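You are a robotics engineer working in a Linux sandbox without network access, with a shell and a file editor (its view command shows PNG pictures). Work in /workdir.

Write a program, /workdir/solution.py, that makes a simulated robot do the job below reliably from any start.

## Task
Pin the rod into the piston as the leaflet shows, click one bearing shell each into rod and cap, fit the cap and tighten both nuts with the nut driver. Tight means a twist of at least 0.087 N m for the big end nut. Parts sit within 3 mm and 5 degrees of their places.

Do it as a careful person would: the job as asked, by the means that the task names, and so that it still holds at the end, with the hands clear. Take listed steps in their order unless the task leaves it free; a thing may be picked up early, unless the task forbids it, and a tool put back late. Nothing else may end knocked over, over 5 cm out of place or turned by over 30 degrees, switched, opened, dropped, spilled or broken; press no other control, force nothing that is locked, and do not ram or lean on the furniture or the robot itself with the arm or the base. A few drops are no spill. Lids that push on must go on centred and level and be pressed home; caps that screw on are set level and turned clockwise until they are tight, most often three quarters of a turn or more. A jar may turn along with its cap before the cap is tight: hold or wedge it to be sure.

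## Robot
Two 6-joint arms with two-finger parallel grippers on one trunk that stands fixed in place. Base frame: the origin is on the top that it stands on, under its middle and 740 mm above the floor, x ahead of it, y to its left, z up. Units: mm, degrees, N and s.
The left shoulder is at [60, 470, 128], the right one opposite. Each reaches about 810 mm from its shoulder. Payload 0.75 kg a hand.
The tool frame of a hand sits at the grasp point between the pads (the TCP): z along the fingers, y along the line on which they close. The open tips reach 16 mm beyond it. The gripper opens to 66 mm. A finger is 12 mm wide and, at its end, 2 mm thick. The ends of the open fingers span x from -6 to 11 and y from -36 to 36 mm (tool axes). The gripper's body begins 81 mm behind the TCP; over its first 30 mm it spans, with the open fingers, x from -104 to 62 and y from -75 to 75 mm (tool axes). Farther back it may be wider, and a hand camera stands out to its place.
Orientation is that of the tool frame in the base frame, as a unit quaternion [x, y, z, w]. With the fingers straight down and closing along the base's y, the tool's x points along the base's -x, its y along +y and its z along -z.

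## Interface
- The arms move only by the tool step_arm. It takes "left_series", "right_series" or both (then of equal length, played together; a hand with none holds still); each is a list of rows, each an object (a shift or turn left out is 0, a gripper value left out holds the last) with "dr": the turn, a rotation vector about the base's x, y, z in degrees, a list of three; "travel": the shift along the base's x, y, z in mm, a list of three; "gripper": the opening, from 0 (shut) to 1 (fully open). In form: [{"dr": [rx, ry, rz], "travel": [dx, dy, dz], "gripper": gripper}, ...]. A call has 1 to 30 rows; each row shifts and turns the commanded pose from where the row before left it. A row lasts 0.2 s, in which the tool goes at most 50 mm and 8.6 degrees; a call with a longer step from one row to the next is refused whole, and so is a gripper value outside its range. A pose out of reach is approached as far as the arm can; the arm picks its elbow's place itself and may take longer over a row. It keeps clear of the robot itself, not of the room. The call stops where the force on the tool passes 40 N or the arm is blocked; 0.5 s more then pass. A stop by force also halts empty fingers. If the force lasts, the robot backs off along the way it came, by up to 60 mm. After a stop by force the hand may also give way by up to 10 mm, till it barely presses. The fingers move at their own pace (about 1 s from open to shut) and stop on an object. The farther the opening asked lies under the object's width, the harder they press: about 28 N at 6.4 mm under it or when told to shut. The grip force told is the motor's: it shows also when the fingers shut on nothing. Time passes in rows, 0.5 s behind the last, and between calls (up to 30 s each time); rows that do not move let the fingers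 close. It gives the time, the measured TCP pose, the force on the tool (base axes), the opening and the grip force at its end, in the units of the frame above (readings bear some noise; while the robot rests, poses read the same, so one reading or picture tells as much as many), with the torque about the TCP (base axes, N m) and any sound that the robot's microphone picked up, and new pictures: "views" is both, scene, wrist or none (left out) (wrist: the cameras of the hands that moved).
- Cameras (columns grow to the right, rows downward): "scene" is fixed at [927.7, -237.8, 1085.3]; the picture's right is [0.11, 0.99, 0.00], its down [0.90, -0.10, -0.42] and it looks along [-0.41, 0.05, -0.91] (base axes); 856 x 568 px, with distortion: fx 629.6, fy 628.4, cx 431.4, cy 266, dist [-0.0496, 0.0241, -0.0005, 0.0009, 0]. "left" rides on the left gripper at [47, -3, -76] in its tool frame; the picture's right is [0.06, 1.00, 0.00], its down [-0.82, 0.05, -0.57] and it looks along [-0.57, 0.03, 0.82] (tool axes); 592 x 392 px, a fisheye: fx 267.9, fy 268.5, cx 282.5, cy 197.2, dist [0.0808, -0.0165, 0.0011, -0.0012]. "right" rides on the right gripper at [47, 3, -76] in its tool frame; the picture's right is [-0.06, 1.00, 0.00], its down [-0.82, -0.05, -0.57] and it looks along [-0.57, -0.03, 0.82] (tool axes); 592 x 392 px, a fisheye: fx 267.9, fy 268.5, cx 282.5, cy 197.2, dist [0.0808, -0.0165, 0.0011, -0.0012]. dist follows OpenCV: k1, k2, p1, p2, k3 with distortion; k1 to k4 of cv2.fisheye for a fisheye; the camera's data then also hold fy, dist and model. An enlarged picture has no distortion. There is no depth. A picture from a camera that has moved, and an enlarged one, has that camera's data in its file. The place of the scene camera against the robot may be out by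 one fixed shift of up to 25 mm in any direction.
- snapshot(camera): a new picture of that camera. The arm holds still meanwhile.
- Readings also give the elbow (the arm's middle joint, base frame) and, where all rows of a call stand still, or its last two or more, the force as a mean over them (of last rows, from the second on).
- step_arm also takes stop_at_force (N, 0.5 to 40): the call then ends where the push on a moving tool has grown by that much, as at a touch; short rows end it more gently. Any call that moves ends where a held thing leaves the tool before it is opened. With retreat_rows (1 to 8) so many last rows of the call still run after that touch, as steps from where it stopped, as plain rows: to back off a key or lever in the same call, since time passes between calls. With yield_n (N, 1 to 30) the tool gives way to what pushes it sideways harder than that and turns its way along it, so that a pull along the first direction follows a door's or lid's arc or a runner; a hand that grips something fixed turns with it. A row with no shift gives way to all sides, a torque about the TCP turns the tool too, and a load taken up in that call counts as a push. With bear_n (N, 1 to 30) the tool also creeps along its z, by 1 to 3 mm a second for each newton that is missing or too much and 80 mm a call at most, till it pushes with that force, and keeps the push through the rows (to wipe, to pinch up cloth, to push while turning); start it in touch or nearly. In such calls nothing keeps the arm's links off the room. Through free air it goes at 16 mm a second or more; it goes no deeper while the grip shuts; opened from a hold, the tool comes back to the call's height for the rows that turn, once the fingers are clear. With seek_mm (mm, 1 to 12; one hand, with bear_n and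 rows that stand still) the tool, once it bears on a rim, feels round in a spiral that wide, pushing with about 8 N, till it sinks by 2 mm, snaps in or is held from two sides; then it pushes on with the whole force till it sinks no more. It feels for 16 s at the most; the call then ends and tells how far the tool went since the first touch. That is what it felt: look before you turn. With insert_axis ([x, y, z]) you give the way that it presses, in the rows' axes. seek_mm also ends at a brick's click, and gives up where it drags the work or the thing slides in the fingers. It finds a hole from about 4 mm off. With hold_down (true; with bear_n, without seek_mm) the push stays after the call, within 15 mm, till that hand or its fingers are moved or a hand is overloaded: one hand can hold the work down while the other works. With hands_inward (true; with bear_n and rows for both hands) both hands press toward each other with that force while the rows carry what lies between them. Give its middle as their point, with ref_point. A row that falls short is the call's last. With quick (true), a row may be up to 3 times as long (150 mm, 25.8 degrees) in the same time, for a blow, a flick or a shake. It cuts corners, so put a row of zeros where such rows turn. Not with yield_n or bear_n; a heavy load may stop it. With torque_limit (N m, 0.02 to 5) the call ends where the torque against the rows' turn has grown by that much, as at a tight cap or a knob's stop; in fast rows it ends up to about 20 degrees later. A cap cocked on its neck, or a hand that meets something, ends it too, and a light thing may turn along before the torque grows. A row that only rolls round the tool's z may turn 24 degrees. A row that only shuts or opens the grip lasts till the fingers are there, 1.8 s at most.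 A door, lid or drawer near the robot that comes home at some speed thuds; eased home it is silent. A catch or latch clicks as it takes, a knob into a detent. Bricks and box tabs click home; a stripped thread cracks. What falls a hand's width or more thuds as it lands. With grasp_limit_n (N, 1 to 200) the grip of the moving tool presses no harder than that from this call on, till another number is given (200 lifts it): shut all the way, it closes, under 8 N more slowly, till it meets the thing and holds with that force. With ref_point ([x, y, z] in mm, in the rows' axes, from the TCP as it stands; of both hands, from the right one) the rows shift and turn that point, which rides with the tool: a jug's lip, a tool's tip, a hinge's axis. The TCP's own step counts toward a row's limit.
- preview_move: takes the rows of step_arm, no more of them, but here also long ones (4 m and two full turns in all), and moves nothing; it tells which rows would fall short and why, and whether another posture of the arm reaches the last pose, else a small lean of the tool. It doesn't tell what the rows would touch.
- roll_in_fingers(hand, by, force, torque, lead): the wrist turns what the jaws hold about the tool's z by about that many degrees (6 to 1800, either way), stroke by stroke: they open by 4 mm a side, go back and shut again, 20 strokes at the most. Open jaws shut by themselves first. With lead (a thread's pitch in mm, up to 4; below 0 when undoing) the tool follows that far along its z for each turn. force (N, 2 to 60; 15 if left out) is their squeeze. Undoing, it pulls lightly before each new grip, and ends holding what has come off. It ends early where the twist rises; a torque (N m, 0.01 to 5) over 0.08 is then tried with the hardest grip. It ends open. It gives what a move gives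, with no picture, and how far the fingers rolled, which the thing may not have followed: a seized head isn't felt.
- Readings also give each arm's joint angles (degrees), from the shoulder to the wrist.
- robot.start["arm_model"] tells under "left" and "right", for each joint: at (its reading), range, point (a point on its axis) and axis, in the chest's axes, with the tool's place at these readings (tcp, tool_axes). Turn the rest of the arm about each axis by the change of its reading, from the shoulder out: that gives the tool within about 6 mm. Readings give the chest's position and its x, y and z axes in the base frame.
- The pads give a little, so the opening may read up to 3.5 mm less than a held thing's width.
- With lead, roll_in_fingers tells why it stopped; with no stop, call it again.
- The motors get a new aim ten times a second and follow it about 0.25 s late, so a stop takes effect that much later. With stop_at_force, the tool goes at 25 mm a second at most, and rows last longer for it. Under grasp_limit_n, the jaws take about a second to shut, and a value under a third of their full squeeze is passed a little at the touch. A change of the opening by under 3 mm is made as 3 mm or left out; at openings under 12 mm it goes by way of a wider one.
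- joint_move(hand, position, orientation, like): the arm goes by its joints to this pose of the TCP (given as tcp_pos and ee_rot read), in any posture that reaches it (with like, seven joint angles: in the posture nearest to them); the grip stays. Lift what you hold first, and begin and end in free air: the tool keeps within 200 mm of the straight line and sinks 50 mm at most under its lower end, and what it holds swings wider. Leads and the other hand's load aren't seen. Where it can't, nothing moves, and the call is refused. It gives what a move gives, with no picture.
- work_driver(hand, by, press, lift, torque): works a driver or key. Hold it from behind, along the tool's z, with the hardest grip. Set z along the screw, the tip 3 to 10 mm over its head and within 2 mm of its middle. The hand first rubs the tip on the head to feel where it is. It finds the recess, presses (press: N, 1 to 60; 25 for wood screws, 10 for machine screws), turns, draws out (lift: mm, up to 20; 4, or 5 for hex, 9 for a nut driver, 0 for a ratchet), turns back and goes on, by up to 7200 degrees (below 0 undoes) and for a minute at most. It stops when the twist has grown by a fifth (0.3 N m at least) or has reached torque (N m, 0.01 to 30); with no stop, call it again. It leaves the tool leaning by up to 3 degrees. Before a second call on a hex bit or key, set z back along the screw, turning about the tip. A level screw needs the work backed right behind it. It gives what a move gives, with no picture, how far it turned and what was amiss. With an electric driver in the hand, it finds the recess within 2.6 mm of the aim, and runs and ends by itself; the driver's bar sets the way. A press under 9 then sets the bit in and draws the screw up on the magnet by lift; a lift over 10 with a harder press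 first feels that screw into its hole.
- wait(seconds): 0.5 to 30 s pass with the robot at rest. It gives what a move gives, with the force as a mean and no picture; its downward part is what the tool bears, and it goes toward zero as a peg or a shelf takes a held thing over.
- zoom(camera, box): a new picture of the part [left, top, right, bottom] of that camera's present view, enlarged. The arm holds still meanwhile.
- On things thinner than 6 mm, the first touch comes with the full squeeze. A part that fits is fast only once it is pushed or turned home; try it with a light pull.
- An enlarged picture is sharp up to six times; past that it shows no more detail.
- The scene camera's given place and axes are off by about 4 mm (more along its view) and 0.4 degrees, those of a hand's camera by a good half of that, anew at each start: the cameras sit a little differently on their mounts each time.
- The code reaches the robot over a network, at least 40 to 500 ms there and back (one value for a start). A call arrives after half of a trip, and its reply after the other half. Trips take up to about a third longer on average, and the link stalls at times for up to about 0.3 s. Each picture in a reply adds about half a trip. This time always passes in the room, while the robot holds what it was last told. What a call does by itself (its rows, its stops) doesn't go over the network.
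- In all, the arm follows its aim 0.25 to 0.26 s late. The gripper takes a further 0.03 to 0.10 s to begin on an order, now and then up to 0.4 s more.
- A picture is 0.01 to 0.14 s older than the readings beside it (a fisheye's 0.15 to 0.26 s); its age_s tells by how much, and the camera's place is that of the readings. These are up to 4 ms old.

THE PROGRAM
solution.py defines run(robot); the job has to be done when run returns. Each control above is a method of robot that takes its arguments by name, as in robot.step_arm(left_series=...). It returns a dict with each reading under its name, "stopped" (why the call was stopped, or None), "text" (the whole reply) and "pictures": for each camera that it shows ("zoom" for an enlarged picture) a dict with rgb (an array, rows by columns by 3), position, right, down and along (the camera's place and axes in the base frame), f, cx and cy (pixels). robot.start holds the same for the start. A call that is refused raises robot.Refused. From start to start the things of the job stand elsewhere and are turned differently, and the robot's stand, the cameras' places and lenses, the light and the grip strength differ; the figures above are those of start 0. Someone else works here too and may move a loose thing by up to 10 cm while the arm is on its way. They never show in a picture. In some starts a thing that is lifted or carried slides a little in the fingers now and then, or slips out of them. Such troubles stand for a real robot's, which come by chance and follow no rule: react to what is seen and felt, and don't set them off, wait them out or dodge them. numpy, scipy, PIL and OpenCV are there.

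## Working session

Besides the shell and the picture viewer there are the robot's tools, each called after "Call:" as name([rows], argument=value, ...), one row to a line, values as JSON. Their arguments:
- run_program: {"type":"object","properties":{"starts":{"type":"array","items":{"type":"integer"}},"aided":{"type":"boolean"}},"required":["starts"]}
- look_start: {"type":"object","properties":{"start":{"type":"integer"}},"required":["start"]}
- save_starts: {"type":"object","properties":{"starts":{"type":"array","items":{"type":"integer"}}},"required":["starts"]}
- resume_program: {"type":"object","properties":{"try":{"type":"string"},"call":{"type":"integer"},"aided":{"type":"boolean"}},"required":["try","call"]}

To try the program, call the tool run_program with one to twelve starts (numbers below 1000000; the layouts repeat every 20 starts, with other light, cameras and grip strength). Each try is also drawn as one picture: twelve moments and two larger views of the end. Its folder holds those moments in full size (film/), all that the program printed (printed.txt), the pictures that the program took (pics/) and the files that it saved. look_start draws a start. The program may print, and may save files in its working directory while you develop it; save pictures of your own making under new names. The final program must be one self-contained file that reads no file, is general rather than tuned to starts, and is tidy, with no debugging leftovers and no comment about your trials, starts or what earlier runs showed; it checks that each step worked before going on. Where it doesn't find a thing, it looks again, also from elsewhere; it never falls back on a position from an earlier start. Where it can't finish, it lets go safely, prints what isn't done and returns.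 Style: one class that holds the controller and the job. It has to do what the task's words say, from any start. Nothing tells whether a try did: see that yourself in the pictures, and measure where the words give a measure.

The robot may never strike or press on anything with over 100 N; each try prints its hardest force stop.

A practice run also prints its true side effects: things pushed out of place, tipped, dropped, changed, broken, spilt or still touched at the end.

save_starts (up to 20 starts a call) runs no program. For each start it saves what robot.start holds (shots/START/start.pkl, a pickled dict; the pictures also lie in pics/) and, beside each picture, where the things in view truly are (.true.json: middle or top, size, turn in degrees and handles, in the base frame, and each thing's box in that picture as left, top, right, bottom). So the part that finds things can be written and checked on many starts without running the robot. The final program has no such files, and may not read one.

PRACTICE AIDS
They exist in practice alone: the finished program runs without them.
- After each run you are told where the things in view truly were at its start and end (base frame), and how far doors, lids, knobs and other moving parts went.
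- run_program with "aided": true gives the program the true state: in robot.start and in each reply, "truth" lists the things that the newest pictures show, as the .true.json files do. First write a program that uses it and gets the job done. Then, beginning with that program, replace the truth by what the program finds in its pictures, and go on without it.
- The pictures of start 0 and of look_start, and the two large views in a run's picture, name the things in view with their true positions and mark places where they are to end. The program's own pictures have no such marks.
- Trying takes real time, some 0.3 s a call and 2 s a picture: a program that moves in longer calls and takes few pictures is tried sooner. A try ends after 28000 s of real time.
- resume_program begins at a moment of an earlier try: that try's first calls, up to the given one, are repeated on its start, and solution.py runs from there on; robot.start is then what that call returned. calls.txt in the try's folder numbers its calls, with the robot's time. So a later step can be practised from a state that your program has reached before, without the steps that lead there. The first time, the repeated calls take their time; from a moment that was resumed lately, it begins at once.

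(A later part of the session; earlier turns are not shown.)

```bash
cd /workdir; wc -l src/*.py; cat src/g_leaflet.py
```

```text
   292 src/a_geometry.py
   210 src/b_models.py
   208 src/c_fit.py
   223 src/d_arm.py
   818 src/e_job.py
   426 src/f_steps.py
   440 src/g_leaflet.py
  2617 total

    # ------------------------------------------------------------ the steps of the leaflet

    def turn_piston(self):
        """Turns the piston round in its fixture, so that the open end of its bore faces the robot."""
        seat, way = HALVES[1], [20 * Z, 56 * Z - 54 * X]
        if self.sits("piston", seat, 2.5, 4):
            return
        side, _ = self.fetch("piston", way, [seat], way)
        self.travel(side, self.tool_for("piston", pose(way[1]) @ seat))
        self.look([side], ["piston"])
        self.glide(side, self.tool_for("piston", pose(24 * Z) @ seat))
        for _ in range(5):
            self.look([side, "scene"], ["piston"])
            self.bring("piston", pose(16.5 * Z) @ seat, -Z, [(0, 20, 15), (0, -20, 15)], 0.5)
            if all(self.advance("piston", pose(height * Z) @ seat, -Z) < 2.5 for height in (11, 5, -1)):
                break
            self.advance("piston", pose(22 * Z) @ seat, Z)
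            self.loosened("piston")
        else:
            raise Unfinished("the piston does not go into its fixture")
        self.let_go("piston", spread((0.6, 0.6, 0.4), (0.4, 0.4, 2)), seat)
        self.expect("piston", self.look([side, "scene"], ["piston"]))
        self.check(self.sits("piston", seat, 2.5, 4), "the piston does not sit in its fixture")

    def rod_seat(self):
        """Where the rod belongs: its small end at the piston's bore and its big end between the fixture's posts."""
        bore = apply(self.where("piston"), PIN_HEIGHT * Z)
        up = unit((PIN_HEIGHT + ROD_LENGTH) * Z - bore)
        across = unit(np.cross(up, 2 * X - self.where("piston")[:3, 0]))
        return frame(bore + ROD_LENGTH * up, np.cross(across, up), across, up)

    def rod_offset(self):
        """How far the rod's small end lies from the middle of the piston's bore, in the piston's axes."""
        return apply(inv(self.where("piston")) @ self.where("rod"), -ROD_LENGTH * Z) - PIN_HEIGHT * Z

    def set_rod(self):
        """Stands the rod in the piston, its small end between the bosses."""
        small_end = [(0, 8, -133), (0, -8, -133)]
        if self.sits("rod", self.rod_seat() @ HALVES, 3, 3) and norm(self.rod_offset()[1:]) < 1.8:
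            return
        side, k = self.fetch("rod", [42 * Z], self.rod_seat() @ HALVES, [42 * Z])

        def above(height):
            return pose(height * Z) @ self.rod_seat() @ HALVES[k]

        self.travel(side, self.tool_for("rod", above(44)))
        for _ in range(5):
            self.look([side, "scene"], ["rod", "piston"])
            self.bring("rod", above(35), -Z, small_end)
            if all(self.advance("rod", above(height), -Z) < 2.5 for height in (27, 19, 12, 5)):
                break
            self.advance("rod", above(40), Z)
            self.loosened("rod")
        else:
            raise Unfinished("the rod does not go into the piston")
        for attempt in range(5):
            self.look([side], ["rod", "piston"])
            self.bring("rod", above(2), -Z, small_end, 0.4)
            self.advance("rod", above(-1.5), -Z)
            self.bear(side)
            self.look([side], ["rod", "piston"])
            if abs(self.rod_offset()[1]) < 0.6 or attempt == 4:
                break
            self.advance("rod", above(5), Z)
        self.let_go("rod", spread(0.5, 0.4))
        self.expect("rod", self.look([side, "scene"], ["rod", "piston"]))
        self.check(norm(self.rod_offset()[1:]) < 1.8, "the rod's small end is off the piston's bore")

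    def insert_pin(self):
        """Slides the pin through the near boss and the rod."""
        rolls, before = pose(PIN_HEIGHT * Z) @ spin(0, range(0, 360, 5)), [-46 * X, 10 * Z - 52 * X]
        self.locate("pin")
        shift = self.offset("pin", self.where("piston") @ rolls[0])[0]
        if not self.holder("pin") and norm(shift[1:]) < 2.5 and shift[0] < 48:
            return self.put("pin", pose(shift[0] * X) @ rolls[0], spread((2, 0.1, 0.1), 0.1), "piston")
        side, k = self.fetch("pin", [25 * Z], self.where("piston") @ pose(15 * X) @ rolls, before)

        def out_by(distance):
            return self.where("piston") @ pose(distance * X) @ rolls[k]

        self.travel(side, self.tool_for("pin", pose(before[1]) @ out_by(15)))
        for _ in range(6):
            self.look([side, "scene"], ["pin", "piston", "rod"])
            self.move(side, self.tool_for("pin", out_by(62)))
            self.look([side], ["pin", "piston"])
            self.bring("pin", out_by(58.5), X, [-28 * X])
            if self.feed("pin", [out_by(d) for d in (56, 53.5, 50)], X, (0, 1, 3)):
                if self.feed("pin", [out_by(d) for d in (45, 41, 37, 33, 27, 21, 15)], X, (0, 2, 4, 6, 8)):
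                    break
            self.glide(side, self.tool_for("pin", out_by(64)), 6)
            self.loosened("pin")
            self.jolt(0.5, 0.1)
        else:
            raise Unfinished("the pin does not go into its bore")
        out = self.offset("pin", out_by(0))[0, 0]
        self.let_go("pin", spread((3, 0.1, 0.1), 0.1), pose(out * X) @ rolls[k], "piston")

    def push_pin(self):
        """Pushes the pin home with the shut fingertips."""
        tips = pokes((27, 0, PIN_HEIGHT - 1), -X, range(34, 56, 4), range(160, 201, 10))
        side, T = self.handier({side: self.grip_costs(side, "piston", tips, [self.where("piston")], [-24 * X])[0]
                                for side in SIDES}, tips.poses)
        self.travel(side, self.where("piston") @ pose((self.things["pin"].pose[0, 3] + 10) * X) @ T, gap=0)
        for attempt in range(5):
            seen = self.look([side], ["pin", "piston"])
            out = self.things["pin"].pose[0, 3]
            if attempt and seen and out < 1.4:
                return
            self.settle(side, self.where("piston") @ pose((max(out, 0) + 2) * X) @ T, X, 0.8)
            out = self.shove(side, self.where("piston") @ T, X, 3, 11)
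            self.bear(side)
            self.move(side, self.where("piston") @ pose((out + 13) * X) @ T)
            self.put("pin", pose((out + 0.7, 0, PIN_HEIGHT)), spread((2, 0.1, 0.1), 0.1), "piston")
            self.unsettle("piston", spread((0.5, 0.5, 0.05), (0.1, 0.1, 1)))
            self.jolt(0.5, 0.1)
        raise Unfinished("the pin does not go home")
< truncated lines 187-207 >
...e {name} does not click into the {host}")
        self.rattle(name, np.eye(4), spread(0.15, 0.3), 0.3)

    def lay_shell(self, name, host):
        side, k = self.fetch(name, [25 * Z], self.where(host) @ pose(9 * Z) @ HALVES, [33 * Z])

        def above(height):
            return self.where(host) @ pose(height * Z) @ HALVES[k]

        self.travel(side, self.tool_for(name, above(42)))
        self.look([side, "scene"], [name, host])
        self.glide(side, self.tool_for(name, above(22)))
        self.expect(name, self.look([side], [name, host]) or self.look([side, "scene"], [name]))
        self.bring(name, above(14), -Z, [(0, 20, -10), (0, -20, -10)])
        self.advance(name, above(9), -Z)
        self.let_go(name, spread((1, 0.2, 0.5), (4, 1, 1)), pose(0.6 * Z) @ HALVES[k], host)
        self.expect(name, self.look([side, "scene"], [name, host]))

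    def press_shell(self, name, host):
        """Presses a shell down into its bore, harder and harder; tells whether it clicked."""
        side, T = self.point_at(host, (0, 0, -SHELL_BORE), range(15, 61, 5))
        self.look([side], [host])
        self.settle(side, pose(3 * Z) @ self.where(host) @ T, -Z, 0.8)
        clicks = self.clicks
        for force in (0, 8, 14, 19, 24, 29):
            if self.move(side, pose(-1 * Z) @ self.where(host) @ T, -force * Z)["stopped"] or self.clicks > clicks:
                break
        self.bear(side)
        self.move(side, pose(20 * Z) @ self.where(host) @ T)
        self.unsettle(name, spread(0.6, 1.5))
        self.unsettle(host, spread((0.5, 0.5, 0.1), 0.3))
        self.jolt(0.5, 0.1)
        self.expect(name, self.look([side, "scene"], [name, host]))
        return self.clicks > clicks

    def fit_cap(self):
        """Turns the cap over and lowers it over the studs."""
        seats, holes = spin(0, 180) @ HALVES, [(0, STUD_Y, 0), (0, -STUD_Y, 0)]
        if self.sits("cap", self.where("rod") @ seats, 2, 2):
            return self.attach("cap", "rod")
        side, k = self.fetch("cap", [38 * Z], self.where("rod") @ pose(5 * Z) @ seats, [35 * Z])

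        def above(height):
            return self.where("rod") @ pose(height * Z) @ seats[k]

        def height():
            return apply(inv(self.where("rod")) @ self.where("cap"), holes)[:, 2].max()

        self.travel(side, self.tool_for("cap", above(STUD_TOP + 18)))
        for _ in range(6):
            self.rattle_rod(0.7)
            self.look([side, "scene"], ["cap", "rod"])
            self.move(side, self.tool_for("cap", above(STUD_TOP + 8)))
            self.look([side], ["cap", "rod"])
            self.bring("cap", above(STUD_TOP + 2), -Z, holes, 0.45)
            self.advance("cap", above(STUD_TOP - 5), -Z)
            self.loosened("cap")
            if self.look([side, "scene"], ["cap", "rod"]) and height() < STUD_TOP - 2.5:
                break
            self.advance("cap", above(STUD_TOP + 8), Z)
            self.loosened("cap")
        else:
            raise Unfinished("the cap does not go over the studs")
        self.feed("cap", [above(height) for height in (20, 14, 8, 1)], -Z, (0, 2, 4))
        self.let_go("cap", spread((0.3, 0.3, 2), (1, 0.5, 0.5)), seats[k], "rod")
        self.expect("cap", self.look([side, "scene"], ["cap", "rod"]))
        self.check(height() < 2.5, "the cap does not sit on the rod")

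    def stud(self, end, height=0):
        """The frame on the stud at the rod's end towards y (end 1) or away from it (-1), so far above the split face."""
        T = self.where("rod")
        return T @ spin(2, 180 * (T[0, 0] < 0)) @ pose((0, end * STUD_Y, height))

    def height(self, name):
        """How far above the rod's split face a thing is."""
        return self.offset(name, self.where("rod"))[0, 2]

    def on_stud(self, name, end, height, doubt):
        """Notes that a thing stands upright on a stud, turned as it is."""
        yaw = flattened(inv(self.stud(end)) @ self.where(name))[:3, :3]
        self.put(name, inv(self.where("rod")) @ self.stud(end, height) @ frame(0 * Z, *yaw.T), doubt, "rod")

    def look_at_stud(self, cameras, end, names, kept=0.7, turns=()):
        """Looks at the named things on or over a stud."""
        self.rattle_rod(kept)
        box = box_points(np.array([(-20, 20, -22, 22, -5, 125 if "driver" in names else 46)]), 999)
        return self.look(cameras, [*names, "cap"], apply(self.stud(end) @ pose(-8 * end * Y), box), ("board", "rod"), turns)

    def start_nut(self, name, end):
        """Sets a nut on a stud and gives it its first part of a turn with the fingers."""
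        if name in self.things and self.things[name].parent == "rod":
            side = self.look_over(self.stud(end, STUD_TOP)[:3, 3], 70)
            if self.look_at_stud([side, "scene"] if side else ["scene"], end, [name], 0, (0, -20, 20)):
                return
        if name not in self.things or not self.holder(name):
            self.lost.add(name)
        side, _ = self.fetch(name, [20 * Z], self.stud(end, STUD_TOP) @ spin(2, range(0, 60, 10)), [15 * Z])
        _, T, angle = self.widest_arc([side], self.stud(end, STUD_TOP), [inv(self.things[name].pose)], 18, ["rod"])
        yaw = flattened(T @ self.things[name].pose)[:3, :3]

        def above(height):
            return self.stud(end, STUD_TOP + height) @ frame(0 * Z, *yaw.T) @ spin(2, -0.15 * angle)

        self.travel(side, self.tool_for(name, above(14)))
        self.look_at_stud([side], end, [name])
        for _ in range(6):
            self.move(side, self.tool_for(name, above(6)))
            self.expect(name, self.look_at_stud([side, "scene"], end, [name]))
            self.bring(name, above(2.5), -Z, [(0, 0, 0)], 0.45)
            self.advance(name, above(-2), -Z)
            self.loosened(name)
            seen = self.look_at_stud([side, "scene"], end, [name])
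            shift = self.offset(name, above(0))[0]
            if seen and shift[2] < -0.3 and norm(shift[:2]) < 1.5:
                break
        else:
            raise Unfinished(f"the {name} does not take to its stud")
        T = inv(self.stud(end)) @ self.tool_for(name, above(-1.5))
        self.play(side, self.commands(side, self.orbit(side, self.stud(end), T, 0.8 * angle, 4.5)))
        self.on_stud(name, end, STUD_TOP - 1.2, spread((0.1, 0.1, 0.4), (0.2, 0.2, 5)))
        self.draw_back(side)
        self.expect(name, self.look_at_stud([side, "scene"], end, [name], 0.3, (0, -20, 20)))

    def fetch_driver(self, places):
        """Takes the driver out of its holder or off a nut."""
        self.locate("driver")
        on_nut = self.where("driver")[2, 3] > SPLIT_FACE
        return self.fetch("driver", [(18 if on_nut else 38) * Z], places, [15 * Z])

    def seat_driver(self, name, end):
        """Stands the driver on a nut."""
        sockets = spin(2, 30) @ SIXTHS
        side, k = self.fetch_driver(self.where(name) @ sockets)

        def above(height):
            return self.where(name) @ pose((NUT_HEIGHT + height) * Z) @ sockets[k]

        def sinks(depth):
            self.advance("driver", above(-depth), -Z)
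            self.loosened("driver")
            seen = self.look_at_stud([side, "scene"], end, ["driver"])
            return seen and self.offset("driver", above(-depth))[0, 2] < 2.6

        self.travel(side, self.tool_for("driver", above(13)))
        self.look_at_stud([side, "scene"], end, ["driver"], 0.3)
        for _ in range(8):
            self.move(side, self.tool_for("driver", above(5)))
            self.unsettle(name, spread((0.05, 0.05, 0.1), (0, 0, 4)))
            self.look_at_stud([side, "scene"], end, [name, "driver"], 0.7, (0, -20, 20))
            self.bring("driver", above(1.8), -Z, [(0, 0, 0)], 0.35)
            if sinks(4.5) and sinks(SOCKET_DEPTH + 1):
                break
        else:
            self.move(side, self.tool_for("driver", above(13)))
            raise Unfinished(f"the driver does not go onto the {name}")
        self.on_stud("driver", end, self.height(name) + NUT_HEIGHT - SOCKET_DEPTH, spread((0.15, 0.15, 0.4), (0.3, 0.3, 3)))
        self.draw_back(side)

    def tighten(self, name, end):
        """Turns the driver on a nut, stroke by stroke, till the nut sits on the cap and the handle slips in the fingers.

        The squeeze of the fingers sets the twist at which it slips.
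        """
        if "driver" in self.lost or self.holder("driver") or norm(self.offset("driver", self.stud(end))[0, :2]) > 5:
            self.seat_driver(name, end)
        tools = hand_poses((0, 0, 55), range(50, 71, 5), 0, 0, 9)
        side, T, arc = self.widest_arc(SIDES, self.stud(end, CAP_BOSS + 4), tools, 44, ["driver"])
        self.park(OTHER[side])

        def centre():
            return self.stud(end, self.height("driver"))

        def turn(angle, count):
            """Makes so many strokes; returns by how much the driver stayed behind them, up to a sixth of a turn."""
            for _ in range(count):
                self.expect("driver", self.stroke(side, centre(), T, angle, TWIST_GRIP, 44) > 24)
                self.things["driver"].pose = self.things["driver"].pose @ screwed(angle)
            expected = self.where("driver")
            self.on_stud("driver", end, self.height("driver"), spread((0.15, 0.15, 0.15 + 0.05 * count), (0.3, 0.3, 7)))
            self.jolt(0.6, 0.1)
            self.expect("driver", self.look_at_stud([side, "scene"], end, ["driver"], 0.5, (0, 20, 40) * bool(count)))
            return (self.offset("driver", expected)[1, 2] + 10) % 60 - 10

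        self.travel(side, backed(centre() @ T, 35), gap=44)
        self.arms[side].grip = self.handling["driver"].finals[0]
        turn(0, 0)
        self.glide(side, centre() @ T)
        stalls = 0
        for _ in range(30):
            left = (self.height("driver") + SOCKET_DEPTH - NUT_HEIGHT - CAP_BOSS) / PITCH * 360
            if left > arc + 90 and not stalls:
                stalls = int(turn(arc, int(np.clip((left - 90) / arc, 1, 4))) > 20)
            else:
                stalls = stalls + 1 if turn(min(arc, 40), 1) > min(arc, 40) / 2 else 0
            if stalls == 2:
                break
        self.draw_back(side)
        self.check(stalls == 2 and left < 500, f"the {name} does not get tight")
        self.put(name, self.things["driver"].pose @ pose((SOCKET_DEPTH - NUT_HEIGHT) * Z, 30 * Z), spread(0.15, (0.2, 0.2, 4)), "rod")

    def stow_driver(self):
        """Puts the driver back into its holder."""
        seats = pose(HOMES["driver"]) @ spin(2, range(0, 360, 15))
        if self.sits("driver", seats, 3, 12):
            return
        side, k = self.fetch_driver(pose(5 * Z) @ seats)

        def above(height):
            return pose(height * Z) @ seats[k]

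        self.travel(side, self.tool_for("driver", above(HOLDER_DEPTH + 14)))
        for _ in range(5):
            self.look([side, "scene"], ["driver"])
            self.move(side, self.tool_for("driver", above(HOLDER_DEPTH + 6)))
            self.look([side], ["driver"])
            self.bring("driver", above(HOLDER_DEPTH + 2), -Z, [(0, 0, 0)])
            if all(self.advance("driver", above(height), -Z) < 2.6 for height in (25, 17, 9, 1)):
                break
            self.glide(side, self.tool_for("driver", above(HOLDER_DEPTH + 8)))
            self.loosened("driver")
        else:
            raise Unfinished("the driver does not go into its holder")
        self.let_go("driver", HOME_DOUBTS["driver"], seats[k])
        self.expect("driver", self.look([side, "scene"], ["driver"]))

    # ------------------------------------------------------------ the whole job

    def prepare(self):
        """Finds the board, the leaflet and the nuts, and learns how the arms and their cameras are off."""
        view = self.view("scene")
        self.find_board(view)
        self.find_leaflet(view)
        self.spot_nuts(view)
        for side in SIDES:
            self.find_mount(side, self.robot.start["pictures"][side])
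            self.park(side)
        for side in SIDES:
            self.calibrate(side)
        self.backdrop = Record(picture=self.view("scene").picture, parts=[self.corners(name) for name in HOMES])

    def steps(self):
        """What has to be done, in the leaflet's order."""
        yield "finding the parts", self.prepare
        yield "turning the piston's open side to the robot", self.turn_piston
        yield "setting the rod into the piston", self.set_rod
        yield "putting the pin in", self.insert_pin
        yield "pushing the pin home", self.push_pin
        yield "clicking a shell into the rod", functools.partial(self.fit_shell, "shell 2", "rod")
        yield "clicking a shell into the cap", functools.partial(self.fit_shell, "shell 1", "cap")
        yield "fitting the cap", self.fit_cap
        nuts = sorted(NUTS, key=lambda name: -self.where(name)[1, 3] if name in self.things else 0)
        for step, text in ((self.start_nut, "starting"), (self.tighten, "tightening")):
            for name, end in zip(nuts, (1, -1)):
                yield f"{text} the {name}", functools.partial(step, name, end)
        yield "putting the driver back", self.stow_driver

    def recover(self):
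        """Frees the hands after a mishap, and sees whether the board or the leaflet has moved."""
        for side, arm in self.arms.items():
            self.command(side, self.holding(side, arm.posture).clip(*(JOINT_ENDS + [0.1, -0.1]).T))
            if arm.grip and not self.load(side):
                self.draw_back(side)
        if "leaflet" in self.things:
            for side in SIDES:
                if not self.load(side):
                    self.park(side)
            self.follow_board()
            self.find_leaflet(self.view("scene"))

    def withdraw(self):
        """Puts down what the hands still hold, and takes them clear."""
        for side in SIDES:
            if self.load(side):
                self.lay_aside(self.load(side))
            self.park(side)

    def attempt(self, step, tries):
        """Does a step, and again after a mishap; returns what went wrong in the end, or None."""
        trouble = None
        for _ in range(tries):
            try:
                if trouble:
                    self.recover()
                return step()
            except (Unfinished, self.robot.Refused) as error:
                trouble = str(error) or "a call was refused"
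                print(f"Trouble: {trouble}.")
        return trouble

    def run(self):
        steps = self.steps()
        for text, step in steps:
            if self.attempt(step, 8):
                print("Not done:", ", ".join([text] + [text for text, _ in steps]) + ".")
                break
        else:
            print("The rod is pinned into the piston, both shells and the cap are in, and both nuts are tight.")
        if self.attempt(self.withdraw, 4):
            print("The hands could not be taken clear.")


def run(robot):
    PistonJob(robot).run()
```

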